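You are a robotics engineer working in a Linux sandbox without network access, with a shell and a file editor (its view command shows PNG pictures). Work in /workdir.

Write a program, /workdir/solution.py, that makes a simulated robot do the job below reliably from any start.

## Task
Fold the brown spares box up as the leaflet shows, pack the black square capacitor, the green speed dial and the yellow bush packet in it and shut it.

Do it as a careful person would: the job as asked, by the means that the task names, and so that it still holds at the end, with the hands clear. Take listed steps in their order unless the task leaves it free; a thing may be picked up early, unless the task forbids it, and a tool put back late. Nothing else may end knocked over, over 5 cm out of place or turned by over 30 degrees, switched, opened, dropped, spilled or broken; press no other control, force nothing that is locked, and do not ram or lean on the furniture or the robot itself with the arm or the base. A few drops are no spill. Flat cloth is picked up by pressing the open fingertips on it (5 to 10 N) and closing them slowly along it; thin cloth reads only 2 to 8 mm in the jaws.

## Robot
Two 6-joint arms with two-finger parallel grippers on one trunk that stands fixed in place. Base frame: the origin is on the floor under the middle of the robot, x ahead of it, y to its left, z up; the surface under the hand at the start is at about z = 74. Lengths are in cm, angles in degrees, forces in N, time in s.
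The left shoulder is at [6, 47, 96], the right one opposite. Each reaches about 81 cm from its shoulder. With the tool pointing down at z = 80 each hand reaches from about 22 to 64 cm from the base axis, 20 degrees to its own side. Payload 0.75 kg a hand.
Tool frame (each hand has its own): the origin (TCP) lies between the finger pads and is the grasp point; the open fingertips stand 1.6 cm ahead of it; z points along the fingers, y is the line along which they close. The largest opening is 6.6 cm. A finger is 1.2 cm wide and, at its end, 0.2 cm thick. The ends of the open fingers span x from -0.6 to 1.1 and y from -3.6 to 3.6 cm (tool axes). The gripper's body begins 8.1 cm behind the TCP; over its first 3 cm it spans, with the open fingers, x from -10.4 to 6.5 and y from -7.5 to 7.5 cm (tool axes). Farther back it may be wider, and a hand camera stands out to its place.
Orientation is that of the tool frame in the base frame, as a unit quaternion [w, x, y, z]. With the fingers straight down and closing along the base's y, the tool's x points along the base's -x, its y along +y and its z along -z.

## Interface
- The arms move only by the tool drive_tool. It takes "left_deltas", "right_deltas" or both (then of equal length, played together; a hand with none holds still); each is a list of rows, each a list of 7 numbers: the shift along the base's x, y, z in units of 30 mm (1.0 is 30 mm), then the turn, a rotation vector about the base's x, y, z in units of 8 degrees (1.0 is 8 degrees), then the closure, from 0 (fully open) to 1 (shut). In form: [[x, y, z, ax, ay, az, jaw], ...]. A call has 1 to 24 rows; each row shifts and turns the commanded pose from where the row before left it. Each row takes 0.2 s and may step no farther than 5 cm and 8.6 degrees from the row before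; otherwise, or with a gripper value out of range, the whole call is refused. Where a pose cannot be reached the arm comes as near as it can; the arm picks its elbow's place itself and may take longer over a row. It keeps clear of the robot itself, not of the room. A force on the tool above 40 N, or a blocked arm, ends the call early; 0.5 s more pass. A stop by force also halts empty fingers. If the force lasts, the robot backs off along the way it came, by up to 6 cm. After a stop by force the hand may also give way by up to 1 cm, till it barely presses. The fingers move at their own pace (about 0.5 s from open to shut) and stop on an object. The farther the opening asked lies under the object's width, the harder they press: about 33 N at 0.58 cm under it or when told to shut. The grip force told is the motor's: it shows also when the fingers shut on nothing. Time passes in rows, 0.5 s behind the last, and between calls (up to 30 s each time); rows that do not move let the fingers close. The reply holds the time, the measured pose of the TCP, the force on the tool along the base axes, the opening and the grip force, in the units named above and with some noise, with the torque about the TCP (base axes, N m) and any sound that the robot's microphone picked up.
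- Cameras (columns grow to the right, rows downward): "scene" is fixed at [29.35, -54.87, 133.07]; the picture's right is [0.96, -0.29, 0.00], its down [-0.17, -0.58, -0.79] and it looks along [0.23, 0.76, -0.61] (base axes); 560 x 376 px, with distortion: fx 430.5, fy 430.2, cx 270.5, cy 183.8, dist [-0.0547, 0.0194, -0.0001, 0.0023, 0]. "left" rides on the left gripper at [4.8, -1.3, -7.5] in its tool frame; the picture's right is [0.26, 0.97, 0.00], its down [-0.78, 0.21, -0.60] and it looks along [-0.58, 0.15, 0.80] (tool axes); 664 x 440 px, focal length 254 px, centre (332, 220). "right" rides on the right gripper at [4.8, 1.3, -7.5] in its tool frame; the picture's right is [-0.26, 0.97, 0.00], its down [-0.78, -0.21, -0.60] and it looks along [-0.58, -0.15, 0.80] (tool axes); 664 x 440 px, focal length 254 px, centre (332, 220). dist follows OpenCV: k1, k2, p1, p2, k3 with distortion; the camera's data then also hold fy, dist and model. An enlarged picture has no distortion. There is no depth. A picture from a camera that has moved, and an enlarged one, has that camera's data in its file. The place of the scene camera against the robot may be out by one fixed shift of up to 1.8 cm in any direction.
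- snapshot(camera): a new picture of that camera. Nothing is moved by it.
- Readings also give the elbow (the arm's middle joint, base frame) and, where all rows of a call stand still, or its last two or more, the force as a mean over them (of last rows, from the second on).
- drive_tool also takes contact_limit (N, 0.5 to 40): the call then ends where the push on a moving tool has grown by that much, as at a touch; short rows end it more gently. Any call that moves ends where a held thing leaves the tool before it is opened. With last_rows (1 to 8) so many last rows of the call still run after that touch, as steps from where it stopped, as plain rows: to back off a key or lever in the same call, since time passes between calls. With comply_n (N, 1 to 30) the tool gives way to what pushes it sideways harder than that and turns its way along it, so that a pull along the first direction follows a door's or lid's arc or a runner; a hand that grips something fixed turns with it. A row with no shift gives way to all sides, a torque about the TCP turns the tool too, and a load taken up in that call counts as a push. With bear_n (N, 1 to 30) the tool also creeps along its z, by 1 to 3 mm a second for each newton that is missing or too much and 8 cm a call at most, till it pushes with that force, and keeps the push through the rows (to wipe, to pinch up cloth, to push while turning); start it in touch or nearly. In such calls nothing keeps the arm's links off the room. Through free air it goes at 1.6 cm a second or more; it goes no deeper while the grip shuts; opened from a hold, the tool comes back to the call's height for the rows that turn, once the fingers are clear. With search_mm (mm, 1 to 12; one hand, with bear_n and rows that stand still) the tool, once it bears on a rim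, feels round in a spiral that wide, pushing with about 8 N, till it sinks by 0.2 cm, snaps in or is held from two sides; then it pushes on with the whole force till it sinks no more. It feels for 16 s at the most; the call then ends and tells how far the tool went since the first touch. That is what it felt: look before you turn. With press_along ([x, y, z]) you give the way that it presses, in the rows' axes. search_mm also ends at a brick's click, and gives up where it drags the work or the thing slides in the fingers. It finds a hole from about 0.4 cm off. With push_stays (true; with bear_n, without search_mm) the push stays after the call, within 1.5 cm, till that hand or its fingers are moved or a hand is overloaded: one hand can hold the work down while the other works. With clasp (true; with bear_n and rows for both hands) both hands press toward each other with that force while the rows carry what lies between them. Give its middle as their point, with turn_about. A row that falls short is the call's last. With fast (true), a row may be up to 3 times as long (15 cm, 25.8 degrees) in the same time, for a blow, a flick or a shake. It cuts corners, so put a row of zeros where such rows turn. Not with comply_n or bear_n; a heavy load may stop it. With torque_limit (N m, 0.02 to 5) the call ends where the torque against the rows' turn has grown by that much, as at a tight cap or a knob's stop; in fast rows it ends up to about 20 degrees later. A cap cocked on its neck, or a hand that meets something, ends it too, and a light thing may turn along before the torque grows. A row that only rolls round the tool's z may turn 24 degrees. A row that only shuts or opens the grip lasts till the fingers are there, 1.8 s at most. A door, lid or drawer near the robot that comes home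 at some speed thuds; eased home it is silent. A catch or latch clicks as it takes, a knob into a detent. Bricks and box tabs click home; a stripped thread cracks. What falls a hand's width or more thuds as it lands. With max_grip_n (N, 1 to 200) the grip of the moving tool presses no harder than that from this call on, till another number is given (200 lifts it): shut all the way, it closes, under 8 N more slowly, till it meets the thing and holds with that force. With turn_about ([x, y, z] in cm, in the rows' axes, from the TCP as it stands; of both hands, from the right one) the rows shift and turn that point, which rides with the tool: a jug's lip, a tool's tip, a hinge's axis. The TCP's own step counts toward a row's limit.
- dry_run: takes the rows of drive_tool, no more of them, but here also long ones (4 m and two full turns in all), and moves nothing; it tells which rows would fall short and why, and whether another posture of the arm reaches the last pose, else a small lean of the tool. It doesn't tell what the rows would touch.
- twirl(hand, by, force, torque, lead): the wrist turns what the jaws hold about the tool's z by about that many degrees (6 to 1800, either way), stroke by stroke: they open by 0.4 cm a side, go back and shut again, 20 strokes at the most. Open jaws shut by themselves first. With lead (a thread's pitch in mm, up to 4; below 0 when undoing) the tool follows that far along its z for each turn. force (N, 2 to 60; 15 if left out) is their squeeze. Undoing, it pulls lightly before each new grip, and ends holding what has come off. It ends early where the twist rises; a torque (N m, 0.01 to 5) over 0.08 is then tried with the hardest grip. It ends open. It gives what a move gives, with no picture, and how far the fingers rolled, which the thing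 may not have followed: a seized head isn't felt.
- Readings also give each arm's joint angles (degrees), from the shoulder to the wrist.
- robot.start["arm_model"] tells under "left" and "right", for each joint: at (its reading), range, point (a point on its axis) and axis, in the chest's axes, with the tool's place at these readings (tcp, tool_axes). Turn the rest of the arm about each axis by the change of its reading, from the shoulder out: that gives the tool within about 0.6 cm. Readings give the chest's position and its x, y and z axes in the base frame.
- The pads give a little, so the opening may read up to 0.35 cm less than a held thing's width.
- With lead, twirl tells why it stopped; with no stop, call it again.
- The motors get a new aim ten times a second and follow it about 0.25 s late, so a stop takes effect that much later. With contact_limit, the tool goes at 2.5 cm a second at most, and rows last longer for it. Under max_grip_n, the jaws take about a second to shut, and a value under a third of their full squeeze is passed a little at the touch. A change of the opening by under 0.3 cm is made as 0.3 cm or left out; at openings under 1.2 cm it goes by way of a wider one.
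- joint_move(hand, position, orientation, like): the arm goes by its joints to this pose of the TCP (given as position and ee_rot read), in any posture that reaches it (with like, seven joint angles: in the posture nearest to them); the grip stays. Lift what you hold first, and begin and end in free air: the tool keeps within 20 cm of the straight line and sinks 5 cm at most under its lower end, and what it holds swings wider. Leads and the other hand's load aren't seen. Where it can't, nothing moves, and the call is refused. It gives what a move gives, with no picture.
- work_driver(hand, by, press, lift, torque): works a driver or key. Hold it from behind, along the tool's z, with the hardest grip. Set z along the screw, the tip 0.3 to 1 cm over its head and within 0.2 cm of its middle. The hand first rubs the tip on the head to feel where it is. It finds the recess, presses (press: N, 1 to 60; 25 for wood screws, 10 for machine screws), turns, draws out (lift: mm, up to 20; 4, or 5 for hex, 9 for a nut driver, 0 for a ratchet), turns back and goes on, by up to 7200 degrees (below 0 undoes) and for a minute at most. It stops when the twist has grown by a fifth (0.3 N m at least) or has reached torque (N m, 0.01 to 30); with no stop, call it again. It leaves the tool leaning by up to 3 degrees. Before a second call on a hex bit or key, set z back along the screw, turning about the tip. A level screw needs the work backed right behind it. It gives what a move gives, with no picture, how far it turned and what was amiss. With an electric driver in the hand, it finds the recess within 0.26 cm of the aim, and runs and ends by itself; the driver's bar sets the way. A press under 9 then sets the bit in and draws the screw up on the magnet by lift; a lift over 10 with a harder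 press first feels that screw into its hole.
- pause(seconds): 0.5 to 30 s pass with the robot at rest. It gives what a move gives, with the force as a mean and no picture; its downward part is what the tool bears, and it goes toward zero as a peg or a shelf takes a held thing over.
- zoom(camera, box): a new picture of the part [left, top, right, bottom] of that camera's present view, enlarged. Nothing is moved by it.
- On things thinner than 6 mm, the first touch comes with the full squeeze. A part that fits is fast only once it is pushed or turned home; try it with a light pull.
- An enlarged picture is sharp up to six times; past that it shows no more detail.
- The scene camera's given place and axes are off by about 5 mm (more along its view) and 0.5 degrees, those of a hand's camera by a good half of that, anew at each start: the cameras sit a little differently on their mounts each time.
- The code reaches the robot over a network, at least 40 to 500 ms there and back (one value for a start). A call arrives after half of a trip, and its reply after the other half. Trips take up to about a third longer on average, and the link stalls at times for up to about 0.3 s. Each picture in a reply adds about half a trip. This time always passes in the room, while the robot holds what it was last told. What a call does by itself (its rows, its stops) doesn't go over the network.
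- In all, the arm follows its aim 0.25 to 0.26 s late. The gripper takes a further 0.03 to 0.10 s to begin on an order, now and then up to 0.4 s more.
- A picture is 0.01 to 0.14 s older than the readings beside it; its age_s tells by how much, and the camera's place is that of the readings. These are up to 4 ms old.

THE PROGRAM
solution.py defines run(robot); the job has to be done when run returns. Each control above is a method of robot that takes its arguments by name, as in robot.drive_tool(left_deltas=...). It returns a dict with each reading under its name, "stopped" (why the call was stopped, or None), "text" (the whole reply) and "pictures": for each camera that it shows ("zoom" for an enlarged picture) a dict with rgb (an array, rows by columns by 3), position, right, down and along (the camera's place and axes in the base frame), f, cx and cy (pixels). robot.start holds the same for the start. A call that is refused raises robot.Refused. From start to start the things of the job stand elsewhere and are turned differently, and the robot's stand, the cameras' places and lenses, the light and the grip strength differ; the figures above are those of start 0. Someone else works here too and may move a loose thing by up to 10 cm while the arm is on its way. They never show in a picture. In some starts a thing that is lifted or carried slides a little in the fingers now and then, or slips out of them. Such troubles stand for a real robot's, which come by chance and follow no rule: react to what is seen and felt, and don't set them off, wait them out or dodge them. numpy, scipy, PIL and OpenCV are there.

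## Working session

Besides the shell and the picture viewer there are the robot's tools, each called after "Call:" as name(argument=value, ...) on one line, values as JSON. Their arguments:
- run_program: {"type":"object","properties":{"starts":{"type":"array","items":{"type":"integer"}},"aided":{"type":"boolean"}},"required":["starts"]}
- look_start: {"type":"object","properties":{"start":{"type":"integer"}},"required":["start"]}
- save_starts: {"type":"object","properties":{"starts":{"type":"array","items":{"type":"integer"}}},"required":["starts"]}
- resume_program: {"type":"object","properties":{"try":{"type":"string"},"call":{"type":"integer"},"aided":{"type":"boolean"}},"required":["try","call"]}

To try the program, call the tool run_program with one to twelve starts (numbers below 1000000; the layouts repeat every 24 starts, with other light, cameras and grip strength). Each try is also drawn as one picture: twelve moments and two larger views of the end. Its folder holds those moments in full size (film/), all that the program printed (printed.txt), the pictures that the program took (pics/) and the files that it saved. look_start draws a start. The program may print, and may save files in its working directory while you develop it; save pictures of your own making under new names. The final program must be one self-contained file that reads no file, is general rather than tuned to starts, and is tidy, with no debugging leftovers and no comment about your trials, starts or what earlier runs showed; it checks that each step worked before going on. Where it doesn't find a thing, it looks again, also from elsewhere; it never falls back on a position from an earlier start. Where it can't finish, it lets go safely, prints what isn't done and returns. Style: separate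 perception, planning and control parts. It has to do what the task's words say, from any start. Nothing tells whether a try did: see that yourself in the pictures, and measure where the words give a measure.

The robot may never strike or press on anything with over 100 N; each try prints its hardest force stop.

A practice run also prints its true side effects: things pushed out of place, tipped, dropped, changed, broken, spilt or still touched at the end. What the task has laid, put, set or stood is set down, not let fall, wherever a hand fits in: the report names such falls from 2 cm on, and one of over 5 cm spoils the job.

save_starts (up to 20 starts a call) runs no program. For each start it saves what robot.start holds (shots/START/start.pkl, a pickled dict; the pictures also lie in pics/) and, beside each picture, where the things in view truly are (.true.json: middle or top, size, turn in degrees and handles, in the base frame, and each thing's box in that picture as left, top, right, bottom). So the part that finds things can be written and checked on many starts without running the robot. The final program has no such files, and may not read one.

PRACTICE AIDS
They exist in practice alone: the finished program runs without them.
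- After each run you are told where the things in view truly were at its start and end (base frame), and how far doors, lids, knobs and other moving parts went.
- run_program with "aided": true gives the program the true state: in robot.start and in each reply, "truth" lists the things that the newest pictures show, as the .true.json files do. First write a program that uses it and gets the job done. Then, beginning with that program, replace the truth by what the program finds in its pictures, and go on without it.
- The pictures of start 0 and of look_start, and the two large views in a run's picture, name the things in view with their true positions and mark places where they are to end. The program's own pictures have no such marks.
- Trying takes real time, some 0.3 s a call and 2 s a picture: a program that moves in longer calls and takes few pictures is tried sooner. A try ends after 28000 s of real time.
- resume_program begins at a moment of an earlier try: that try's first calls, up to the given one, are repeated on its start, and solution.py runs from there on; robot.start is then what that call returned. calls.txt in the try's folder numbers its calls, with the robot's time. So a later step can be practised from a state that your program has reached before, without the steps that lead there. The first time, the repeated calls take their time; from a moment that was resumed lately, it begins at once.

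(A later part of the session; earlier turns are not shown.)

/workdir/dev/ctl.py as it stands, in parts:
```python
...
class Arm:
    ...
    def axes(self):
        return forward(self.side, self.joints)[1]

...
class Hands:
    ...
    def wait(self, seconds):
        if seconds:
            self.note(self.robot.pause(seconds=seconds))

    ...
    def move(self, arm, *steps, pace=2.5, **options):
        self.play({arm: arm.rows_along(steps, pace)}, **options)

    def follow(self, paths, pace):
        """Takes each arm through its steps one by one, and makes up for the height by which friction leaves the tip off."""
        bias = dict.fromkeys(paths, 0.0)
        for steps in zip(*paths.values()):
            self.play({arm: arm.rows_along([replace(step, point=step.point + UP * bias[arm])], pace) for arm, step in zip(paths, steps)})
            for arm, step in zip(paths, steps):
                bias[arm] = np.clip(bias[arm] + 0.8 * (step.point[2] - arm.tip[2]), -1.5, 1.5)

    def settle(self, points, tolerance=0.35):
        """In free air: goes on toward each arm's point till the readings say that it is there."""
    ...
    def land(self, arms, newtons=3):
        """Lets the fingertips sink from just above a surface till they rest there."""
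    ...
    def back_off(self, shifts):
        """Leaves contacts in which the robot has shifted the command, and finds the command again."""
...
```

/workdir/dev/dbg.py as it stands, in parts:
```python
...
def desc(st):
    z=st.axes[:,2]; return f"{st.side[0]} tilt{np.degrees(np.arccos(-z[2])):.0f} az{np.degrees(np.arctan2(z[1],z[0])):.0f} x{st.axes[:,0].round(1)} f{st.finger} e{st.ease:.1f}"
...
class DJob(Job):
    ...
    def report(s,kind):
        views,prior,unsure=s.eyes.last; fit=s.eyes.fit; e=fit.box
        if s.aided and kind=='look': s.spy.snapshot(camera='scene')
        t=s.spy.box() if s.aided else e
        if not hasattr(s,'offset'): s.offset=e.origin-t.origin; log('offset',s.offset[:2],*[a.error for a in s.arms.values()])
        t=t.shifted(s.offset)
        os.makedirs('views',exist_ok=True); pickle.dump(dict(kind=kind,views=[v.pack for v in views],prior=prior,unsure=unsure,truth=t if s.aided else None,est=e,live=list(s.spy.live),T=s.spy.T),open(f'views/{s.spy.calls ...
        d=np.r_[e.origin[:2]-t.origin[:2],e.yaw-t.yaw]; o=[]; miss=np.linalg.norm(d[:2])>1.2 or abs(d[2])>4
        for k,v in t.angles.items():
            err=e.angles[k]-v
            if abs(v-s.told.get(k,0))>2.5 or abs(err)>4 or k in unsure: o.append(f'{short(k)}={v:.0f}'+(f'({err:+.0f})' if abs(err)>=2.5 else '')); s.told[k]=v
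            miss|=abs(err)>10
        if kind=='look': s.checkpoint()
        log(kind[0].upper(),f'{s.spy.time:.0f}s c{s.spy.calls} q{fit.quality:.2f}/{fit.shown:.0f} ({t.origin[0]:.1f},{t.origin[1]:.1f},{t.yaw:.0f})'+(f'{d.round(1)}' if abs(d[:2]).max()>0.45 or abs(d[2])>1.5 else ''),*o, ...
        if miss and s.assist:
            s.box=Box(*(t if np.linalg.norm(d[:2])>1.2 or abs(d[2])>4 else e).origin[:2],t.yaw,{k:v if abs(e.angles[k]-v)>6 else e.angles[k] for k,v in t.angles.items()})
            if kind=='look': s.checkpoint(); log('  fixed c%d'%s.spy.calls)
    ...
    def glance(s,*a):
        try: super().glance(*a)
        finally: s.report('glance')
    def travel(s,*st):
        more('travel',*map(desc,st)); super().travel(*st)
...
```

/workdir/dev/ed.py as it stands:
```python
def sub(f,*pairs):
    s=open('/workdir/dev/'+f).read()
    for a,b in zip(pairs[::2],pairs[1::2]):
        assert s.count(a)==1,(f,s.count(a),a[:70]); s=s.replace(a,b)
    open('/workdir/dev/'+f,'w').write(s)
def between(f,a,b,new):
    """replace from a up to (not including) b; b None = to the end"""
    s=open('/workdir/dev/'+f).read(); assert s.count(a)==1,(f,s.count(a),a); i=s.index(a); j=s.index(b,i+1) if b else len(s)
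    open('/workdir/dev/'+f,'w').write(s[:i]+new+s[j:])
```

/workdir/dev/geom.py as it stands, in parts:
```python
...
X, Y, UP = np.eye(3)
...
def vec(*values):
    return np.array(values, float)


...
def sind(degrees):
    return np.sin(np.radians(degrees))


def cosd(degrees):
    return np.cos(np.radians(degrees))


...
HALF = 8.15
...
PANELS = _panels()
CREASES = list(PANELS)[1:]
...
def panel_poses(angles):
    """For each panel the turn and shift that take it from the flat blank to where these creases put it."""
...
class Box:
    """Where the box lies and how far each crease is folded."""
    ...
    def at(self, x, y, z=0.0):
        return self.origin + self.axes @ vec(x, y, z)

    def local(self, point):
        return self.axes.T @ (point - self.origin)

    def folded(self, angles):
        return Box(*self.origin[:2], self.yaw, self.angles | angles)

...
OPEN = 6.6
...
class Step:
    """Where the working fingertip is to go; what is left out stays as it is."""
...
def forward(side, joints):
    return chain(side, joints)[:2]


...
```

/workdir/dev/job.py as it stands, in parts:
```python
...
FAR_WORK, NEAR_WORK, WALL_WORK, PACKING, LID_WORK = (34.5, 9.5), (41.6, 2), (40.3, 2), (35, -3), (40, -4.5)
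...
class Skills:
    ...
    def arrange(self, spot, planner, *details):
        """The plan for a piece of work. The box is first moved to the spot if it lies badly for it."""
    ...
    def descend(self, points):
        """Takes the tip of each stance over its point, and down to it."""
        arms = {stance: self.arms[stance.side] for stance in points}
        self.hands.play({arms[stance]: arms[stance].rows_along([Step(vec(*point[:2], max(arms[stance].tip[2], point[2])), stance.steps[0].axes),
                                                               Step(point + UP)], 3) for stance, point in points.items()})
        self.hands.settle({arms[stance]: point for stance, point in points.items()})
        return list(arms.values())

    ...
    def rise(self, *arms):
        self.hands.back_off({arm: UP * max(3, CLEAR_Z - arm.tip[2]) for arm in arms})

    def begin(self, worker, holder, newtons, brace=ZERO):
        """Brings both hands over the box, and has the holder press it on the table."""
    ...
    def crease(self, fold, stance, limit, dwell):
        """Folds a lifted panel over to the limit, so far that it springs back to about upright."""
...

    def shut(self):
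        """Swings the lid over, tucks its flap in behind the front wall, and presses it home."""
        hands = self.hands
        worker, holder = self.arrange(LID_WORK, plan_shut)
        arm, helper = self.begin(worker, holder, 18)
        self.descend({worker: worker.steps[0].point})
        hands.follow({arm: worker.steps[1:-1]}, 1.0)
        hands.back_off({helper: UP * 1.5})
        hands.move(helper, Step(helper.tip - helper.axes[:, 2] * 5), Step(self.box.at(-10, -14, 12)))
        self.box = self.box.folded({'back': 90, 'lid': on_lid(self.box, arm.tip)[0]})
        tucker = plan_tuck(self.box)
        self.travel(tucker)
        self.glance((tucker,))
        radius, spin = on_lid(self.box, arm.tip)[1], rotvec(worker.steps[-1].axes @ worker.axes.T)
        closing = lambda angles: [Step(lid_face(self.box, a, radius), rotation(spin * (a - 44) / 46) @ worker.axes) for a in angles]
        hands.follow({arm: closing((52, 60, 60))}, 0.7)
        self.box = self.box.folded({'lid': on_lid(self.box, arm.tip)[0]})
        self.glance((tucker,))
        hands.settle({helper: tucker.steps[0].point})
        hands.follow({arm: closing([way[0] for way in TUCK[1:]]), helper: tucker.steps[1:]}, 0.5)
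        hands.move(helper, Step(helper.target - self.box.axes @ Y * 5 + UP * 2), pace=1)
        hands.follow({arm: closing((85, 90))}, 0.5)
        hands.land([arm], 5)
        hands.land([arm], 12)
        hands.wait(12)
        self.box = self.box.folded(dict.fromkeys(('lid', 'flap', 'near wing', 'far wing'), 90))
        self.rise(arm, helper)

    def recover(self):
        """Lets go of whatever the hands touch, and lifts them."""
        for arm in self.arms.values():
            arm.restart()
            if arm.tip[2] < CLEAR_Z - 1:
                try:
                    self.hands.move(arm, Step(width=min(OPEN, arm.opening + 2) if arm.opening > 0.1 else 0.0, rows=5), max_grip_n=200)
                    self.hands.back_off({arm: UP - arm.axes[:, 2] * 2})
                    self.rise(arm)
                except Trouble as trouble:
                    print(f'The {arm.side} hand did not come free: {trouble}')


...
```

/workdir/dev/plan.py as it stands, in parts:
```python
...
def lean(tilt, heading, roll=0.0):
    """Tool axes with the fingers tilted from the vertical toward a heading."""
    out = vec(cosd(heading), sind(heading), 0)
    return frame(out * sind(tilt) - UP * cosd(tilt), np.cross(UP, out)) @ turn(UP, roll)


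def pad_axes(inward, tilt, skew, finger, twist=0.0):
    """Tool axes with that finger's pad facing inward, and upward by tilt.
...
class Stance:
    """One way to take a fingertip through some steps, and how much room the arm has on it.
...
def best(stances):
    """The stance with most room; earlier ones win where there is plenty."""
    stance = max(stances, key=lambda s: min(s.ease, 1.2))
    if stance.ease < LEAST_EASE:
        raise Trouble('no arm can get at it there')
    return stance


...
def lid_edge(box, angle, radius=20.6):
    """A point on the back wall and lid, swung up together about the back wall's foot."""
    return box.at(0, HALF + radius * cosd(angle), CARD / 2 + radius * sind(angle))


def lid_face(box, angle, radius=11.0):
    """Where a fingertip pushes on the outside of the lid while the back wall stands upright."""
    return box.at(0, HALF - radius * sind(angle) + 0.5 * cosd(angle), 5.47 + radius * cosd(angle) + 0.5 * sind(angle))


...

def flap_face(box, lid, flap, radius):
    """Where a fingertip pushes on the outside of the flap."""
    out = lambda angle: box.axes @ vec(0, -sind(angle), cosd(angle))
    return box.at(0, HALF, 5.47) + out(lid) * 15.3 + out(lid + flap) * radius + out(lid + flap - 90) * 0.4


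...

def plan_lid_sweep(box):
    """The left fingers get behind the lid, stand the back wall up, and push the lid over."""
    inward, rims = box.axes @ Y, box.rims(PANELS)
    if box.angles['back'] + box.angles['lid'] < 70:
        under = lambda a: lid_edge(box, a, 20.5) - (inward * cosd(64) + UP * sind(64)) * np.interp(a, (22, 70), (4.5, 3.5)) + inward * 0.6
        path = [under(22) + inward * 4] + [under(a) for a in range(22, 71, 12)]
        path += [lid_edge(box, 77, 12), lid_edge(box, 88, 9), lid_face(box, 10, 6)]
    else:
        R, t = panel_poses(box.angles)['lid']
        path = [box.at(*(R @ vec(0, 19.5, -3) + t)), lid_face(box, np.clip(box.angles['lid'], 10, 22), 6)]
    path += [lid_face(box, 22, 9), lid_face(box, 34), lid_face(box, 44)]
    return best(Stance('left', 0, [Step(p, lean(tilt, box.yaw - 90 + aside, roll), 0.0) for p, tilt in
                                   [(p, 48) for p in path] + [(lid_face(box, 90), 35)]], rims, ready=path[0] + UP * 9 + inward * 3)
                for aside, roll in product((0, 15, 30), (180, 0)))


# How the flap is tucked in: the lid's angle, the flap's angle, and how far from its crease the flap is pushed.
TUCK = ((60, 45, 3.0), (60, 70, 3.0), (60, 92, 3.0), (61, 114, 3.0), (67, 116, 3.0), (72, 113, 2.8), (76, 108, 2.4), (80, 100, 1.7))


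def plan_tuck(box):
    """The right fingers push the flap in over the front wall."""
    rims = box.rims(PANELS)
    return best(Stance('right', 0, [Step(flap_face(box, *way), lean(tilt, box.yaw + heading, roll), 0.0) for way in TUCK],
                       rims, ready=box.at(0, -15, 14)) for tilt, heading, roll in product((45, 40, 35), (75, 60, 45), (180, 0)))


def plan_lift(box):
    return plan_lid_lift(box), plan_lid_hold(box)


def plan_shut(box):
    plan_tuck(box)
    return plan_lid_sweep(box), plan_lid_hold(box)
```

Call:
resume_program(try="077_start10", call=845, aided=true)

```text
start 10: the program ran to its end; ended at 1510 s after 63 calls; force stops 0; side effects: none; picture: runs/079_start10/film.png
truly, at the start (base frame, cm): brown spares box middle [41.6, 16.0, 74.1], turned -23.0 degrees; black square capacitor middle [64.7, 25.5, 74.9], turned 84.0 degrees; brown spares box inside top [41.7, 16.1, 74.3], turned -23.0 degrees; green speed dial middle [61.8, 10.0, 74.9], turned -155.0 degrees; yellow bush packet middle [63.3, -2.4, 74.9], turned 51.0 degrees; brown spares box left back ear middle [35.9, 30.1, 74.1], turned to 0.0 degrees (shut 90.0, open 0.0); brown spares box left lid wing middle [41.0, 39.6, 74.1], turned to 0.0 degrees (shut 90.0, open 0.0); brown spares box back wall middle [45.8, 26.0, 74.1], turned to -0.0 degrees (shut 90.0, open 0.0); brown spares box lid middle [49.9, 35.4, 74.1], turned to 0.0 degrees (shut 90.0, open 0.0); brown spares box left side middle [31.7, 20.2, 74.1], turned to -0.0 degrees (shut 90.0, open 0.0); brown spares box lid flap middle [53.7, 44.5, 74.1], turned to 0.0 degrees (shut 90.0, open 0.0); long spacer middle [41.8, 56.5, 78.6], turned 90.0 degrees; brown spares box right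 lid wing middle [59.0, 31.9, 74.1], turned to 0.0 degrees (shut 90.0, open 0.0); brown spares box right back ear middle [55.8, 21.7, 74.1], turned to 0.0 degrees (shut 90.0, open 0.0); brass thumb nut middle [36.8, 56.5, 75.5], turned 90.0 degrees; brown spares box inner wall middle [35.1, 0.6, 74.1], turned to -0.0 degrees (shut 90.0, open 0.0)
truly, at the end (base frame, cm): brown spares box middle [41.9, -3.6, 74.1], turned 3.0 degrees; black square capacitor middle [45.2, -5.3, 75.2], turned 121.0 degrees; brown spares box inside top [41.9, -3.4, 74.3], turned 3.0 degrees; green speed dial middle [44.6, 0.3, 75.2], turned 179.0 degrees; yellow bush packet middle [39.3, -1.1, 75.2], turned 115.0 degrees; brown spares box lid flap middle [41.6, 1.9, 94.4], turned to 36.8 degrees (shut 90.0, open 0.0); brown spares box lid middle [41.4, 5.7, 85.7], turned to 53.9 degrees (shut 90.0, open 0.0); brown spares box left lid wing middle [34.2, 3.4, 85.5], turned to 100.2 degrees (shut 90.0, open 0.0); brown spares box right lid wing middle [48.9, 4.1, 85.5], turned to 100.6 degrees (shut 90.0, open 0.0); brown spares box wall top middle [42.3, -11.4, 79.5], turned to 75.0 degrees (shut 90.0, open 0.0); brown spares box inner wall middle [42.3, -11.0, 77.0], turned to 104.0 degrees (shut 90.0, open 0.0); brown spares box front wall middle [42.3, -11.7, 76.8], turned to 89.7 degrees (shut 90.0, open 0.0); brown spares box left back ear middle [36.4, 4.1, 76.7], turned to 88.4 degrees (shut 90.0, open 0.0); brown spares box back wall middle [41.4, 6.2, 76.3], turned to 52.0 degrees (shut 90.0, open 0.0); brown spares box right back ear middle [46.8, 4.7, 76.8], turned to 86.7 degrees (shut 90.0, open 0.0); brown spares box left side middle [33.8, -4.0, 76.8], turned to 91.4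 degrees (shut 90.0, open 0.0)
truly, parts that move: brown spares box left back ear turns from 90 (shut) to 0 (open) degrees: 0 at the start, 0 to 90.1 on the way, 88.4 at the end; brown spares box left lid wing turns from 90 (shut) to 0 (open) degrees: 0 at the start, 0 to 100.4 on the way, 100.2 at the end; brown spares box back wall turns from 90 (shut) to 0 (open) degrees: -0 at the start, -0 to 90.5 on the way, 52 at the end; brown spares box lid turns from 90 (shut) to 0 (open) degrees: 0 at the start, -0.4 to 87.5 on the way, 53.9 at the end; brown spares box left side turns from 90 (shut) to 0 (open) degrees: -0 at the start, -0 to 91.5 on the way, 91.4 at the end; brown spares box lid flap turns from 90 (shut) to 0 (open) degrees: 0 at the start, 0 to 93.4 on the way, 36.8 at the end; brown spares box right lid wing turns from 90 (shut) to 0 (open) degrees: 0 at the start, 0 to 100.9 on the way, 100.6 at the end; brown spares box right back ear turns from 90 (shut) to 0 (open) degrees: 0 at the start, 0 to 90 on the way, 86.7 at the end
```

```bash
cd /workdir/dev; ./L 1 220 | tail; ./M 079 846 920 200
```

```text
## runs/079_start10
start 1405.0 [42.36, 12.94, 105.29]
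resumed 077_start10/ck/1405.0.pkl step 16
L 1409s c850 q0.97/218 (41.1,-3.0,2) front=90(-3) top=75 inner=104(-6) back=22 flap=68 ns=91(+3) nfe=90 nbe=87 nw=100 fs=89 ffe=90 fbe=86 fw=101 
> shut L 1508s c907 q0.66/169 (41.5,-3.0,3)[0.8 1.1 0.2] inner=104(-7) back=52(+24) lid=54(-23) flap=37(+52) nw=100(-10) fs=89(+7) fbe=87 fw=101(-11) MISS
  fixed c908
FAIL step 16 1509.7 could not shut the lid
846 l[1.1 16.6 28.9] F[6 -3 0] w6.6 r[-8.1 -7.3 29.3] F[-3 -3 -0] w6.6 front=90 top=75 inner=104 back=22 flap=68 ns=91 nfe=90 nbe=87 nw=100 fs=89 ffe=90 fbe=86 fw=101 box=(41.5,-3.6,2)
851 l[-0.5 33 13.4] F[3 -0 -1] w0.0 r[-7.1 -3.9 9.1] F[0 0 2] w0.0 
854 r[-6.9 -3.7 7.3] F[-0 -2 2] w0.0 
855 r[-6.9 -3.7 6.3] F[-2 -2 1] w0.0 
856 r[-6.8 -3.6 5.4] F[-2 -4 5] w0.0 b3 
857 r[-6.7 -3.5 5.4] F[-2 -4 6] w0.0 b3 box=(41.6,-3.6,2)
858 r[-6.7 -3.5 5.4] F[-2 -2 9] w0.0 
859 r[-6.7 -3.5 5.4] F[-4 -4 15] w0.0 ns=92
860 r[-6.7 -3.5 5.4] F[-4 -6 19] w0.0 b18 
862 l[-0 29.8 4.9] F[-2 1 2] w0.0 
863 l[-0 29.8 3.8] F[-4 1 2] w0.0 
864 l[0.1 25.8 3.7] F[-2 1 2] w0.0 
865 l[0.2 23.9 7.6] F[-1 0 -3] w0.0 lid=1 nbe=88
866 l[0.2 21.4 11.2] F[0 1 -3] w0.0 lid=4
867 l[0.4 18.1 13.9] F[-0 -0 -4] w0.0 back=52 lid=7
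868 l[0.4 14.4 16.3] F[-4 3 0] w0.0 back=65 lid=8 nbe=89
869 l[0.4 11.2 11.8] F[-3 4 1] w0.0 back=73 fbe=88
870 l[0.4 8.8 9.2] F[-2 5 2] w0.0 back=84 fbe=89
871 l[0.4 7.9 11] F[0 1 -3] w0.0 back=89 lid=7 fbe=90
872 l[0.6 5.6 13.9] F[0 1 -2] w0.0 back=90 lid=16 nbe=90
873 l[0.7 2.8 15] F[-4 5 0] w0.0 lid=28
874 l[0.6 1.1 14] F[-3 4 3] w0.0 lid=38
875 r[-6.7 -3.4 6.1] F[2 4 -3] w0.0 ns=91 box=(41.7,-3.6,2)
876 r[-9.8 -13.9 12.5] F[2 2 -2] w0.0 box=(41.7,-3.7,2)
877 r[-9.7 -26.6 25.4] F[0 0 -3] w0.0 box=(41.7,-3.8,2)
878 r[-0.2 -14.9 13.7] F[-0 -1 1] w0.0 
880 l[0.6 -0.1 12.2] F[-3 4 2] w0.0 lid=48
881 l[0.6 -0.8 11.2] F[-3 4 2] w0.0 lid=55
882 l[0.6 -0.9 11.2] F[0 1 -1] w0.0 box=(41.6,-3.9,2)
884 r[-0.2 -8.2 12.7] F[-4 -1 -0] w0.0 lid=54 box=(41.6,-4.1,2)
885 l[0.6 -1.1 11] F[-0 2 2] w0.0 r[0.3 -7.8 11.5] F[0 -0 1] w0.0 lid=57 flap=76 box=(41.7,-4.1,2)
886 l[0.4 -1 10.9] F[-0 -0 -3] w0.0 r[0.3 -7.1 10.6] F[-4 -4 1] w0.0 back=89 lid=59 flap=91 box=(41.7,-4.0,2)
887 l[0.4 -1 11] F[-0 1 -2] w0.0 r[0.4 -6.2 9.9] F[-2 -4 2] w0.0 back=86 lid=64 flap=93 box=(41.7,-3.2,3)
888 l[0.3 -1.6 10.5] F[-4 6 1] w0.0 r[0.4 -6.4 8.5] F[1 -0 2] w0.0 back=85 lid=70 flap=92 box=(41.7,-3.1,3)
889 l[0.3 -2.1 9.4] F[-4 4 0] w0.0 r[0.3 -6.7 7.3] F[0 0 1] w0.0 back=86 lid=75 flap=90 box=(41.7,-3.0,3)
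890 l[0.3 -2.3 9] F[-5 7 5] w0.0 r[0.2 -7.1 6.8] F[-0 0 1] w0.0 back=87 flap=88
891 l[0.5 -2.8 9] F[-6 9 11] w0.0 r[0.3 -7.5 6.4] F[1 0 2] w0.0 back=90 lid=72 flap=91 box=(41.9,-3.2,3)
892 r[0.2 -12.3 8.3] F[4 2 -3] w0.0 lid=77 flap=68
893 l[0.3 -2.7 6.5] F[-4 6 4] w0.0 lid=84 flap=48
894 l[0.4 -2.9 6.2] F[-4 7 7] w0.0 lid=86 flap=36 box=(42.0,-3.4,3)
895 l[0.4 -2.9 6.2] F[-4 7 6] w0.0 b5 flap=35
896 l[0.5 -3.1 5.9] F[-5 6 12] w0.0 b12 lid=87 flap=18 box=(42.1,-3.5,3)
897 l[0.5 -3.2 5.9] F[-4 8 13] w0.0 b12 flap=17 box=(42.1,-3.6,3)
899 l[0.3 -2.7 6.7] F[1 -1 -3] w0.0 r[0.3 -12.5 11.3] F[-1 -0 -3] w0.0 back=88 lid=86 flap=36
900 l[1.6 16.4 29.8] F[0 0 -2] w6.6 r[-8.1 -7 29.3] F[-0 -1 -3] w6.6 back=52 lid=54 flap=37 nbe=88 fbe=87 box=(41.9,-3.6,3)
903 l[-1.8 13.3 32.5] F[4 -5 2] w6.6 r[-6.9 -12.4 32.1] F[2 3 1] w6.6 
```

```bash
cd /workdir/dev; grep -n "def close" -A48 job_old.py | cut -c1-190; ls ../runs/068*; grep -v '^ *$' ../runs/068*/log.txt | tail -42 | cut -c1-170
```

```text
308:    def close(s):
309-        h, box = s.hands, s.box; inward = box.axes @ Y
310-        best = lambda stances: max(stances, key=lambda st: min(st.ease, 1.2))
311-        stance = best(Stance('right', 0, [Step(box.at(-6.9, -3.7, 5.5), lean(tilt, box.yaw + heading, roll), 0.0)], box.rims())
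312-                      for tilt, heading, roll in product((55, 60), (45, 30), (180, 0)))
313-        held = s.hold(stance, newtons=18); s.look(); box = s.box
314-        polar = lambda y, z, r, a: box.at(0, y + r * cosd(a), z + r * sind(a))
315-        tilt = lambda a: a * 0.6
316-        grip = lambda a: polar(HALF, 0.15, 20.6 + min(a, 10) * 0.04, a) + (UP * cosd(tilt(a)) - inward * sind(tilt(a))) * 1.5
317-        stance = best(Stance('left', 0, [Step(grip(a), pad_axes(inward, tilt(a), skew, finger), 0.0) for a in range(0, 61, 10)], box.rims(['flap']))
318-                      for skew, finger in product((0, 12, -12), (1, -1)))
319-        log('lift', desc(stance))
320-        arm = s.approach(stance, stance.steps[0].point, 4.0); s.look(('scene', 'left', 'right'))
321-        h.move(arm, Step(width=0.0, rows=8), Step(rows=3)); h.show(arm, 'pinched')
322-        h.verbose = True
323-        h.follow(arm, stance.steps[1:], 0.8); h.verbose = False
324-        s.robot.pause(seconds=6)
325-        h.move(arm, *stance.steps[-2:2:-1], Step(width=4.0, rows=5), pace=0.8); h.show(arm, 'open')
326-        h.back_off({arm: -arm.axes[:, 2] * 5}); s.look(('scene', 'left')); box = s.box
327-        edge = lambda a, run: polar(HALF, 0.15, 20.5, a) - (inward * cosd(64) + UP * sind(64)) * run + inward * 0.6
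328-        face = lambda r, a: polar(HALF, 5.47, r, 90 + a) + (inward * cosd(a) + UP * sind(a)) * 0.5
329-        path = [edge(22, 4.5) + inward * 4] + [edge(a, np.interp(a, (22, 70), (4.5, 3.5))) for a in range(22, 71, 12)] + \
330-               [polar(HALF, 0.15, 12, 77), polar(HALF, 0.15, 9, 88), face(6, 10), face(9, 22)] + [face(11.7, a) for a in (35, 47, 58, 68, 76, 84, 90)]
331-        stance = best(Stance('left', 0, [Step(p, lean(tilt, box.yaw - 90 + aside, roll), 0.0) for p, tilt in zip(path, [48] * 11 + [46, 43, 40, 38, 36, 35])], box.rims(PANELS))
332-                      for aside, roll in product((0, 15, 30), (180, 0)))
333-        log('sweep', desc(stance))
334-        steps = stance.steps
335-        h.move(arm, Step(arm.tip + inward * 10 + UP * 2))
336-        h.swing({arm: (steps[0].point + UP * 9 + inward * 3, stance.axes, 0, 0.0)})
337-        h.settle(arm, steps[0].point, tolerance=0.3)
338-        h.verbose = True
339-        h.follow(arm, steps[1:12], 1.0)
340-        h.back_off({held: UP * 0.7 - held.axes[:, 2] * 5}); h.move(held, Step(held.tip - inward * 8 + UP * 3))
341-        s.look(('scene', 'right')); box = s.box
342-        stance = best(Stance('right', 0, [Step(box.at(0, y, 7.8), lean(tilt, box.yaw + heading, roll), 0.0) for y in (-12, -6)], box.rims(PANELS))
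343-                      for tilt, heading, roll in product((45, 40, 35), (75, 60, 45), (180, 0)))
344-        log('tuck', desc(stance))
345-        h.swing({held: (box.at(0, -14, 12), stance.axes, 0, 0.0)})
346-        h.settle(held, box.at(0, -12, 7.8))
347-        h.follow(arm, steps[12:14], 0.7)
348-        s.look(('scene', 'right')); box = s.box
349-        h.follow(held, [Step(box.at(0, y, 7.8)) for y in (-9.5, -8.5, -7.5, -6.8, -6.2)], 0.5)
350-        h.follow(arm, steps[14:15], 0.5)
351-        h.move(held, Step(held.tip - inward * 5 + UP))
352-        h.follow(arm, steps[15:], 0.7)
353-        h.land(arm, 5); h.land(arm, 12)
354-        h.back_off({arm: UP * 1.5}); h.move(arm, Step(arm.tip + UP * 3))
355-        h.verbose = False
356-        s.robot.snapshot(camera='right')
T.pkl
calls.txt
film
film.png
log.txt
pics
printed.txt
solution.py
 l 1430.7 [-0.27 25.65 12.11] F [-2.  2. -3.] w0.2 | FL=73 LS=89 LID=14 LBE=81 BW=20
 l 1432.4 [-0.25 23.36 15.11] F [-4.  3. -3.] w0.2 | FL=69 LID=12 LBE=83 BW=32 box[43.6,-2.4,74.3] y6.0 t1
 l 1434.1 [-0.07 20.76 17.37] F [-4.  6. -1.] w0.2 | FL=66 LBE=85 BW=41 box[43.7,-2.4,74.3] y6.0 t1
 l 1435.8 [ 0.01 17.5  19.43] F [-4.  6. -2.] w0.2 | FL=62 LBE=86 BW=52 box[43.7,-2.5,74.3] y6.0 t1
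open l 1447.7 [ 0.19 25.98 11.7 ] F [ 1. -1. -2.] w4.0 | FL=81 BW=22 box[43.7,-2.4] y6.0
LOOK 1449.7 box(43.7,-2.4,6) front=90 top=79 inner=100 back=22 flap=81 ns=89 nfe=90 nbe=86 nw=90 fs=89 ffe=90 fbe=96 fw=93
sweep l tilt48 az-84 x[ 0.1 -0.7  0.7] f0 ease1.5@-2
 l 1464.2 [ 0.19 26.03  3.78] F [-2.  1.  2.] w0.0 | 
 l 1466.0 [ 0.23 24.09  7.5 ] F [ 0. -1. -2.] w0.0 | LID=2 BW=30
 l 1467.7 [ 0.17 21.42 11.14] F [ 1.  1. -3.] w0.0 | LID=5 BW=40
 l 1469.5 [ 0.3  18.36 14.09] F [ 0.  1. -3.] w0.0 | LID=7 BW=51
 l 1471.2 [ 0.51 14.55 16.32] F [-2.  3.  0.] w0.0 | LID=8 LBE=88 BW=65
 l 1473.1 [ 0.39 11.34 11.76] F [-2.  4.  1.] w0.0 | BW=73
 l 1474.7 [0.29 9.04 9.12] F [-3.  4.  2.] w0.0 | LID=7 BW=85 LBE=89
 l 1476.0 [ 0.45  8.17 10.95] F [ 1.  1. -2.] w0.0 | BW=89 LBE=90
 l 1477.6 [ 0.67  5.7  13.92] F [-1.  2. -2.] w0.0 | LID=18 BW=90 LBE=91
 l 1479.1 [ 0.55  2.39 15.59] F [-4.  5.  1.] w0.0 | LID=31 LBE=92 BW=91 box[43.8,-2.4] y6.0
 l 1480.4 [ 0.53  0.33 14.04] F [-4.  4.  2.] w0.0 | LID=43
 r 1482.3 [-10.13  -5.72   8.27] F [ 2.  2. -4.] w0.0 | LID=41 LS=91 BW=90 box[43.4,-3.3] y5.0
 r 1483.8 [ -9.96 -13.67  11.64] F [ 3.  3. -3.] w0.0 | LID=40 box[43.4,-3.6] y5.0
LOOK 1483.8 box(43.4,-3.6,5) front=90 top=79 inner=100 back=90 lid=40 flap=81 ns=91 nfe=90 nbe=92 nw=90 fs=89 ffe=90 fbe=96 fw=93
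tuck r tilt45 az80 x[0.1 0.7 0.7] f0 ease2.2@-4
 r 1494.5 [ -0.03 -13.81  12.24] F [-3. -1. -0.] w0.0 | LID=39 box[43.5,-3.8] y5.0
 r 1495.7 [ -0.09 -12.05   7.98] F [-3. -0.  2.] w0.0 | 
 r 1496.6 [  0.04 -11.92   7.83] F [-3. -1.  1.] w0.0 | 
 l 1498.3 [ 0.83  0.08 11.49] F [-3.  3.  3.] w0.0 | LID=54
 l 1499.7 [ 0.88 -1.03 10.29] F [-3.  5.  2.] w0.0 | LID=62 box[43.6,-4.2] y5.0
LOOK 1499.7 box(43.6,-4.2,5) front=90 top=79 inner=100 back=90 lid=62 flap=81 ns=91 nfe=90 nbe=92 nw=90 fs=89 ffe=90 fbe=96 fw=93
 r 1501.8 [-0.03 -9.51  7.58] F [-2. -1.  2.] w0.0 | box[43.6,-4.3] y5.0
 r 1503.2 [-0.08 -8.51  7.71] F [-3. -2.  2.] w0.0 | 
 r 1504.5 [-0.03 -7.95  7.53] F [-4. -4. -0.] w0.0 | FL=86
 r 1505.6 [ 0.12 -7.54  7.47] F [-3. -4. -1.] w0.0 | FL=93 box[43.7,-4.4] y5.0
 r 1506.8 [ 0.28 -7.33  7.61] F [-3. -4. -5.] w0.0 | LID=60 FL=97 box[43.9,-4.5] y6.0
 l 1508.6 [ 1.13 -0.99  8.64] F [-2.  3.  3.] w0.0 | LID=74 FL=121 box[44.1,-4.5] y4.0
 r 1510.0 [  0.31 -11.84   8.23] F [ 4.  2. -3.] w0.0 | FL=97 box[44.0,-4.5] y4.0
 l 1511.3 [ 0.79 -1.14  6.73] F [-2.  5.  2.] w0.0 | LID=86 FL=93
 l 1512.5 [ 0.8  -1.27  5.94] F [-2.  5.  4.] w0.0 | LID=90 FL=90
 l 1514.4 [ 0.79 -1.39  5.68] F [-3.  4.  6.] w0.0 | LID=92 FL=88 RS=90 BW=91 LBE=93 box[44.1,-4.6] y4.0
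 l 1516.3 [ 0.79 -1.4   5.67] F [-2.  4.  6.] w0.0 | 
 l 1518.2 [ 0.94 -1.69  5.65] F [-5.  8. 13.] w0.0 | RBE=97 LBE=95 box[44.2,-4.9] y4.0
 l 1519.6 [ 1.19 -1.82  5.67] F [ 4. -5.  3.] w0.0 | LID=94 FL=86 BW=88 RBE=93 LBE=93 box[44.5,-5.2] y4.0
 l 1520.8 [ 0.87 -1.3   7.19] F [ 2. -3. -3.] w0.0 | box[44.4,-5.0] y4.0
```

```bash
cd /workdir/dev
python - <<'E'
from ed import *
between('plan.py','def lid_face(','def flap_face(','''def lid_face(box, angle, radius=5.2):
    """Where a fingertip pushes on the outside of the lid while the back wall stands upright."""
    return box.at(0, HALF - radius * sind(angle) + 0.3 * cosd(angle), 5.47 + radius * cosd(angle) + 0.3 * sind(angle))


def straddling(box, angle, finger):
    """One open finger holds the lid at this angle; the other stands behind the back wall and keeps the box from sliding."""
    point = lid_face(box, angle)
    tilt = min(48, np.degrees(np.arccos((HALF + 0.3 - box.local(point)[1]) / OPEN)))
    return Step(point, pad_axes(-box.axes @ Y, tilt, 0, -finger), OPEN)


''')
between('plan.py','def plan_lid_sweep(','def plan_lift(','''def plan_lid_sweep(box):
    """The left fingers get behind the lid, stand the back wall up, and come to straddle the lid's crease."""
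    inward, rims = box.axes @ Y, box.rims(PANELS)
    if box.angles['back'] + box.angles['lid'] < 70:
        under = lambda a: lid_edge(box, a, 20.5) - (inward * cosd(64) + UP * sind(64)) * np.interp(a, (22, 70), (4.5, 3.5)) + inward * 0.6
        path = [under(22) + inward * 4] + [under(a) for a in range(22, 71, 12)] + [lid_edge(box, 77, 12), lid_edge(box, 88, 10)]
    else:
        R, t = panel_poses(box.angles)['lid']
        path = [box.at(*(R @ vec(0, 18.7, -off) + t)) for off in (3, 0.3)]
    first, stances = np.clip(box.angles['lid'], 8, 30), []
    for roll, finger in product((180, 0), (1, -1)):
        steps = [Step(p, lean(48, box.yaw - 90, roll), 0.0) for p in path] + [replace(straddling(box, first, finger), width=0.0)]
        steps += [straddling(box, a, finger) for a in (*np.linspace(first + 5, 44, 3), 90)]
        stances.append(Stance('left', finger, steps, rims, ready=path[0] + UP * 9 + inward * 3))
    return best(stances)


# How the flap is taken in over the front wall: the lid's angle, the flap's angle, and how far from its crease it is pushed.
TUCK = ((63, 118, 3.2), (68, 120, 3.2), (72, 118, 3.0), (76, 114, 2.4), (80, 108, 1.7))


def plan_tuck(box):
    """The right fingers bend the flap in under the half shut lid, and lead it down behind the front wall."""
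    rims = box.rims(PANELS)
    ways = [(box.angles['lid'], flap, 3.2) for flap in np.linspace(min(box.angles['flap'], 80) - 25, 112, 5)] + list(TUCK)
    return best(Stance('right', 0, [Step(flap_face(box, *way), lean(tilt, box.yaw + heading, roll), 0.0) for way in ways],
                       rims, ready=box.at(0, -15, 14)) for tilt, heading, roll in product((45, 40, 35), (75, 60, 45), (180, 0)))


''')
sub('plan.py',"    plan_tuck(box)\n","    plan_tuck(box.folded({'lid': 58}))\n")
between('job.py','    def shut(self):','    def recover(','''    def shut(self):
        """Swings the lid over, tucks its flap in behind the front wall, and presses it home."""
        hands, half_shut = self.hands, 58
        worker, holder = self.arrange(LID_WORK, plan_shut)
        arm, helper = self.begin(worker, holder, 18)
        closing = lambda angles: [straddling(self.box, angle, worker.finger) for angle in angles]
        self.descend({worker: worker.steps[0].point})
        hands.follow({arm: worker.steps[1:-1]}, 0.9)
        hands.back_off({helper: UP * 1.5})
        hands.move(helper, Step(helper.tip - helper.axes[:, 2] * 5), Step(self.box.at(-10, -14, 12)))
        hands.follow({arm: closing((51, half_shut, half_shut))}, 0.5)
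        self.box = self.box.folded({'back': 90, 'lid': half_shut})
        self.travel(plan_tuck(self.box))
        self.glance((holder,), {'lid': (40, 76), 'flap': (20, 100)})
        tucker, behind = plan_tuck(self.box), half_shut - self.box.angles['lid']
        bending, lowering = tucker.steps[:-len(TUCK)], tucker.steps[-len(TUCK):]
        self.travel(tucker)
        hands.settle({helper: bending[0].point})
        hands.follow({helper: bending[1:]}, 0.5)
        hands.follow({arm: closing([way[0] + behind for way in TUCK]), helper: lowering}, 0.5)
        hands.move(helper, Step(helper.target - self.box.axes @ Y * 4 + UP * 2), pace=1)
        hands.follow({arm: closing((85 + behind, 90 + behind))}, 0.5)
        hands.move(helper, Step(self.box.at(0, -9, 11)), Step(self.box.at(0, -5, 9)))
        hands.move(helper, Step(self.box.at(0, -5, 6.5)), pace=0.7)
        hands.land([helper], 5)
        hands.wait(12)
        self.box = self.box.folded(dict.fromkeys(('lid', 'flap', 'near wing', 'far wing'), 90))
        hands.back_off({arm: -arm.axes[:, 2] * 6})
        self.rise(helper)

''')
sub('dbg.py',"            miss|=abs(err)>10\n","            miss|=abs(err)>10 and not(s.step==16 and kind=='glance' and k not in unsure)\n")
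E
cat > t5.py <<'E'
from dbg import *
for x,y,yaw in ((40,-4.5,0),(41.5,-3,3),(43,-7,-8),(37,-2,8),(43,-2,8),(37,-7,-8)):
  for b,l in ((22,0),(52,54)):
    box=Box(x,y,yaw,{n:90 for n in CREASES}|{'back':b,'lid':l,'flap':67})
    try: a,h=plan_shut(box); print(x,y,yaw,b,desc(a),'|',desc(h),'|',desc(plan_tuck(box.folded({'lid':58}))))
    except Trouble as t: print(x,y,yaw,b,t)
E
python t5.py
```

```text
40 -4.5 0 22 l tilt48 az-90 x[ 0.  -0.7  0.7] f-1 e1.5 | r tilt55 az30 x[-0.5 -0.3 -0.8] f0 e1.3 | r tilt45 az75 x[-0.2 -0.7 -0.7] f0 e1.6
40 -4.5 0 52 l tilt48 az-90 x[ 0.  -0.7  0.7] f-1 e2.0 | r tilt55 az30 x[-0.5 -0.3 -0.8] f0 e1.3 | r tilt45 az75 x[-0.2 -0.7 -0.7] f0 e1.6
41.5 -3 3 22 l tilt48 az-87 x[ 0.  -0.7  0.7] f-1 e1.5 | r tilt55 az33 x[-0.5 -0.3 -0.8] f0 e1.3 | r tilt45 az78 x[-0.1 -0.7 -0.7] f0 e1.9
41.5 -3 3 52 l tilt48 az-87 x[ 0.  -0.7  0.7] f-1 e2.0 | r tilt55 az33 x[-0.5 -0.3 -0.8] f0 e1.3 | r tilt45 az78 x[-0.1 -0.7 -0.7] f0 e1.9
43 -7 -8 22 l tilt48 az-98 x[-0.1 -0.7  0.7] f-1 e1.5 | r tilt55 az22 x[-0.5 -0.2 -0.8] f0 e1.4 | r tilt45 az67 x[-0.3 -0.7 -0.7] f0 e1.3
43 -7 -8 52 l tilt48 az-98 x[-0.1 -0.7  0.7] f-1 e2.0 | r tilt55 az22 x[-0.5 -0.2 -0.8] f0 e1.4 | r tilt45 az67 x[-0.3 -0.7 -0.7] f0 e1.3
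37 -2 8 22 l tilt48 az-82 x[ 0.1 -0.7  0.7] f-1 e1.5 | r tilt50 az38 x[-0.5 -0.4 -0.8] f0 e0.6 | r tilt45 az83 x[-0.1 -0.7 -0.7] f0 e2.1
37 -2 8 52 l tilt48 az-82 x[ 0.1 -0.7  0.7] f-1 e1.6 | r tilt50 az38 x[-0.5 -0.4 -0.8] f0 e0.6 | r tilt45 az83 x[-0.1 -0.7 -0.7] f0 e2.1
43 -2 8 22 l tilt48 az-82 x[ 0.1 -0.7  0.7] f-1 e1.5 | r tilt55 az38 x[0.5 0.4 0.8] f0 e1.4 | r tilt45 az83 x[-0.1 -0.7 -0.7] f0 e2.1
43 -2 8 52 l tilt48 az-82 x[ 0.1 -0.7  0.7] f-1 e2.0 | r tilt55 az38 x[0.5 0.4 0.8] f0 e1.4 | r tilt45 az83 x[-0.1 -0.7 -0.7] f0 e2.1
37 -7 -8 22 l tilt48 az-98 x[-0.1 -0.7  0.7] f-1 e1.5 | r tilt50 az47 x[-0.4 -0.5 -0.8] f0 e0.5 | r tilt45 az67 x[-0.3 -0.7 -0.7] f0 e1.2
37 -7 -8 52 l tilt48 az-98 x[-0.1 -0.7  0.7] f-1 e2.0 | r tilt50 az47 x[-0.4 -0.5 -0.8] f0 e0.5 | r tilt45 az67 x[-0.3 -0.7 -0.7] f0 e1.2
```

Call:
resume_program(try="077_start10", call=845, aided=true)

```text
start 10: the program ran to its end; ended at 1475 s after 46 calls; force stops 0; side effects: none; picture: runs/080_start10/film.png
truly, at the start (base frame, cm): brown spares box middle [41.6, 16.0, 74.1], turned -23.0 degrees; black square capacitor middle [64.7, 25.5, 74.9], turned 84.0 degrees; brown spares box inside top [41.7, 16.1, 74.3], turned -23.0 degrees; green speed dial middle [61.8, 10.0, 74.9], turned -155.0 degrees; yellow bush packet middle [63.3, -2.4, 74.9], turned 51.0 degrees; brown spares box left back ear middle [35.9, 30.1, 74.1], turned to 0.0 degrees (shut 90.0, open 0.0); brown spares box left lid wing middle [41.0, 39.6, 74.1], turned to 0.0 degrees (shut 90.0, open 0.0); brown spares box back wall middle [45.8, 26.0, 74.1], turned to -0.0 degrees (shut 90.0, open 0.0); brown spares box lid middle [49.9, 35.4, 74.1], turned to 0.0 degrees (shut 90.0,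 open 0.0); brown spares box left side middle [31.7, 20.2, 74.1], turned to -0.0 degrees (shut 90.0, open 0.0); brown spares box lid flap middle [53.7, 44.5, 74.1], turned to 0.0 degrees (shut 90.0, open 0.0); long spacer middle [41.8, 56.5, 78.6], turned 90.0 degrees; brown spares box right lid wing middle [59.0, 31.9, 74.1], turned to 0.0 degrees (shut 90.0, open 0.0); brown spares box right back ear middle [55.8, 21.7, 74.1], turned to 0.0 degrees (shut 90.0, open 0.0); brass thumb nut middle [36.8, 56.5, 75.5], turned 90.0 degrees; brown spares box inner wall middle [35.1, 0.6, 74.1], turned to -0.0 degrees (shut 90.0, open 0.0)
truly, at the end (base frame, cm): brown spares box middle [41.2, -13.5, 74.1], turned 7.0 degrees; black square capacitor middle [44.6, -14.8, 75.2], turned 125.0 degrees; brown spares box inside top [41.2, -13.3, 74.3], turned 7.0 degrees; green speed dial middle [43.6, -9.2, 75.2], turned -177.0 degrees; yellow bush packet middle [38.4, -11.0, 75.2], turned 120.0 degrees; brown spares box lid flap middle [38.7, 7.0, 91.5], turned to 67.4 degrees (shut 90.0, open 0.0); brown spares box right lid wing middle [46.6, 2.9, 85.1], turned to 100.8 degrees (shut 90.0, open 0.0); brown spares box lid middle [39.1, 3.3, 83.6], turned to 10.1 degrees (shut 90.0, open 0.0); brown spares box left lid wing middle [32.0, 1.1, 85.1], turned to 100.2 degrees (shut 90.0, open 0.0); brown spares box wall top middle [42.2, -21.3, 79.5], turned to 75.0 degrees (shut 90.0, open 0.0); brown spares box right back ear middle [45.5, -4.8, 76.9], turned to 85.9 degrees (shut 90.0, open 0.0); brown spares box inner wall middle [42.1, -20.9, 77.0], turned to 104.0 degrees (shut 90.0, open 0.0); brown spares box front wall middle [42.2, -21.6, 76.8], turned to 89.7 degrees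 (shut 90.0, open 0.0); brown spares box back wall middle [40.0, -3.4, 75.9], turned to 41.2 degrees (shut 90.0, open 0.0); brown spares box left side middle [33.2, -14.5, 76.8], turned to 91.4 degrees (shut 90.0, open 0.0); small folded blue t-shirt middle [45.0, -32.0, 77.1], turned -89.0 degrees
truly, parts that move: brown spares box left back ear turns from 90 (shut) to 0 (open) degrees: 0 at the start, 0 to 90 on the way, 88.1 at the end; brown spares box left lid wing turns from 90 (shut) to 0 (open) degrees: 0 at the start, 0 to 100.4 on the way, 100.2 at the end; brown spares box back wall turns from 90 (shut) to 0 (open) degrees: -0 at the start, -0 to 90.5 on the way, 41.2 at the end; brown spares box lid turns from 90 (shut) to 0 (open) degrees: 0 at the start, -0.4 to 29.2 on the way, 10.1 at the end; brown spares box left side turns from 90 (shut) to 0 (open) degrees: -0 at the start, -0 to 91.5 on the way, 91.4 at the end; brown spares box lid flap turns from 90 (shut) to 0 (open) degrees: 0 at the start, 0 to 67.5 on the way, 67.4 at the end; brown spares box right lid wing turns from 90 (shut) to 0 (open) degrees: 0 at the start, 0 to 100.9 on the way, 100.8 at the end; brown spares box right back ear turns from 90 (shut) to 0 (open) degrees: 0 at the start, 0 to 90.1 on the way, 85.9 at the end
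```

```bash
cd /workdir/dev; ./L 1 220 | tail -6; ./M 080 868 930 170
```

```text
L 1409s c850 q0.96/219 (41.1,-3.0,2) front=90(-3) top=75 inner=104(-6) back=22 flap=68 ns=91(+3) nfe=90 nbe=87 nw=100 fs=89 ffe=90 fbe=86 fw=101 
> shut G 1462s c882 q0.36/42 (41.3,-10.0,3)[ 0.   7.1 -0.2] inner=104(-7) back=65(+25) lid=13(+48) flap=68(-5) MISS
PRINT 1461.9 While trying to shut the lid: the box has moved
L 1474s c890 q0.73/170 (40.8,-12.9,7)[-0.4  6.1  0.6] front=90(-4) back=41(-31) lid=10(+66) flap=67(-5) MISS
  fixed c891
FAIL step 16 1475.3 could not shut the lid
868 l[0.3 14.5 16.3] F[-4 4 -0] w0.0 back=64 lid=8 nbe=89
869 l[0.4 11.3 11.9] F[-3 3 1] w0.0 back=72 fbe=88
870 l[0.3 8.9 10.2] F[-3 4 2] w0.0 back=84 fbe=89
871 l[0.2 8.1 10.6] F[-3 3 1] w0.0 back=87 lid=7 box=(41.7,-3.5,2)
872 l[0.3 7.6 10.7] F[1 -0 0] w6.6 back=90 lid=6 nbe=90 fbe=90
873 l[0.7 6.7 10.1] F[-3 5 2] w6.6 lid=15
874 l[0.9 5.5 9.5] F[-2 5 3] w6.6 lid=29
875 r[-6.6 -3.4 6.2] F[2 2 -4] w0.0 back=85 lid=17 ns=91 fbe=89 box=(41.5,-6.1,2)
876 r[-9.9 -14 12.4] F[1 3 -2] w0.0 back=67 lid=14 nbe=89 fbe=88 box=(41.7,-9.6,2)
877 l[0.3 4.8 8.5] F[-2 4 2] w6.6 back=66 box=(41.7,-9.8,2)
878 l[0.3 4.4 8.3] F[-3 3 2] w6.6 box=(41.7,-10.2,3)
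879 l[0.2 4.3 8.1] F[0 -0 -2] w6.6 back=65 box=(41.7,-10.3,3)
880 r[-9.7 -26.6 25.5] F[1 1 -4] w0.0 lid=13 box=(41.7,-10.5,3)
881 r[-0.1 -15.1 13.6] F[0 -0 2] w0.0 box=(41.7,-10.6,3)
883 l[-2.8 15.5 30.1] F[-0 1 -2] w6.6 r[-8.2 -7.2 28.7] F[0 0 -2] w6.6 back=41 lid=10 flap=67 nbe=88 fbe=86 box=(41.2,-13.5,7)
886 l[3.6 18.3 29.8] F[-6 5 -2] w6.6 r[-7.1 -12.3 32.1] F[0 1 -3] w6.6 
```

```bash
cd /workdir/dev
python - <<'E'
from ed import *
sub('plan.py',"HALF - radius * sind(angle) + 0.3 * cosd(angle), 5.47 + radius * cosd(angle) + 0.3 * sind(angle))","HALF - radius * sind(angle), 5.47 + radius * cosd(angle))",
"(HALF + 0.3 - box.local","(HALF + 0.1 - box.local","np.linspace(first + 5, 44, 3), 90)","np.linspace(first + 5, 58, 4), 90)")
sub('job.py',"""        hands.back_off({helper: UP * 1.5})
        hands.move(helper, Step(helper.tip - helper.axes[:, 2] * 5), Step(self.box.at(-10, -14, 12)))
        hands.follow({arm: closing((51, half_shut, half_shut))}, 0.5)
""","""        hands.settle({arm: worker.steps[-2].point}, 0.3)
        hands.back_off({helper: UP * 1.2})
        hands.move(helper, Step(helper.tip - helper.axes[:, 2] * 5), Step(self.box.at(-10, -14, 12)))
""")
E
```

```text
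(no output)
```

Call:
resume_program(try="077_start10", call=845, aided=true)

```text
start 10: the program ran to its end; ended at 1511 s after 65 calls; force stops 0; side effects: none; picture: runs/081_start10/film.png
truly, at the start (base frame, cm): brown spares box middle [41.6, 16.0, 74.1], turned -23.0 degrees; black square capacitor middle [64.7, 25.5, 74.9], turned 84.0 degrees; brown spares box inside top [41.7, 16.1, 74.3], turned -23.0 degrees; green speed dial middle [61.8, 10.0, 74.9], turned -155.0 degrees; yellow bush packet middle [63.3, -2.4, 74.9], turned 51.0 degrees; brown spares box left back ear middle [35.9, 30.1, 74.1], turned to 0.0 degrees (shut 90.0, open 0.0); brown spares box left lid wing middle [41.0, 39.6, 74.1], turned to 0.0 degrees (shut 90.0, open 0.0); brown spares box back wall middle [45.8, 26.0, 74.1], turned to -0.0 degrees (shut 90.0, open 0.0); brown spares box lid middle [49.9, 35.4, 74.1], turned to 0.0 degrees (shut 90.0, open 0.0); brown spares box left side middle [31.7, 20.2, 74.1], turned to -0.0 degrees (shut 90.0, open 0.0); brown spares box lid flap middle [53.7, 44.5, 74.1], turned to 0.0 degrees (shut 90.0, open 0.0); long spacer middle [41.8, 56.5, 78.6], turned 90.0 degrees; brown spares box right lid wing middle [59.0, 31.9, 74.1], turned to 0.0 degrees (shut 90.0, open 0.0); brown spares box right back ear middle [55.8, 21.7, 74.1], turned to 0.0 degrees (shut 90.0, open 0.0); brass thumb nut middle [36.8, 56.5, 75.5], turned 90.0 degrees; brown spares box inner wall middle [35.1, 0.6, 74.1], turned to -0.0 degrees (shut 90.0, open 0.0)
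truly, at the end (base frame, cm): brown spares box inside top [41.4, -4.3, 74.3], turned 4.0 degrees; brown spares box wall top middle [42.0, -12.3, 79.5], turned to 75.0 degrees (shut 90.0, open 0.0); brown spares box lid middle [41.4, -3.8, 79.1], turned to 94.5 degrees (shut 90.0, open 0.0); brown spares box left lid wing middle [34.1, -4.5, 77.1], turned to 100.1 degrees (shut 90.0, open 0.0); brown spares box left side middle [33.4, -5.0, 76.8], turned to 91.4 degrees (shut 90.0, open 0.0); brown spares box inner wall middle [42.0, -11.9, 77.0], turned to 104.0 degrees (shut 90.0, open 0.0); brown spares box front wall middle [42.0, -12.6, 76.8], turned to 89.7 degrees (shut 90.0, open 0.0); brown spares box lid flap middle [41.9, -11.5, 76.6], turned to 85.4 degrees (shut 90.0, open 0.0); brown spares box back wall middle [40.9, 3.8, 76.8], turned to 87.8 degrees (shut 90.0, open 0.0); brown spares box right side middle [49.6, -3.9, 76.8], turned to 89.7 degrees (shut 90.0, open 0.0); small folded blue t-shirt middle [45.0, -32.0, 77.1], turned -89.0 degrees; small folded grey t-shirt middle [45.3, -31.6, 75.0], turned -91.0 degrees
truly, parts that move: brown spares box left back ear turns from 90 (shut) to 0 (open) degrees: 0 at the start, 0 to 90 on the way, 89.5 at the end; brown spares box left lid wing turns from 90 (shut) to 0 (open) degrees: 0 at the start, 0 to 100.4 on the way, 100.1 at the end; brown spares box back wall turns from 90 (shut) to 0 (open) degrees: -0 at the start, -0 to 90.5 on the way, 87.8 at the end; brown spares box lid turns from 90 (shut) to 0 (open) degrees: 0 at the start, -0.4 to 94.7 on the way, 94.5 at the end; brown spares box left side turns from 90 (shut) to 0 (open) degrees: -0 at the start, -0 to 91.5 on the way, 91.4 at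 the end; brown spares box lid flap turns from 90 (shut) to 0 (open) degrees: 0 at the start, 0 to 118.1 on the way, 85.4 at the end; brown spares box right lid wing turns from 90 (shut) to 0 (open) degrees: 0 at the start, 0 to 100.9 on the way, 100.5 at the end; brown spares box right back ear turns from 90 (shut) to 0 (open) degrees: 0 at the start, 0 to 90.1 on the way, 89.5 at the end
```

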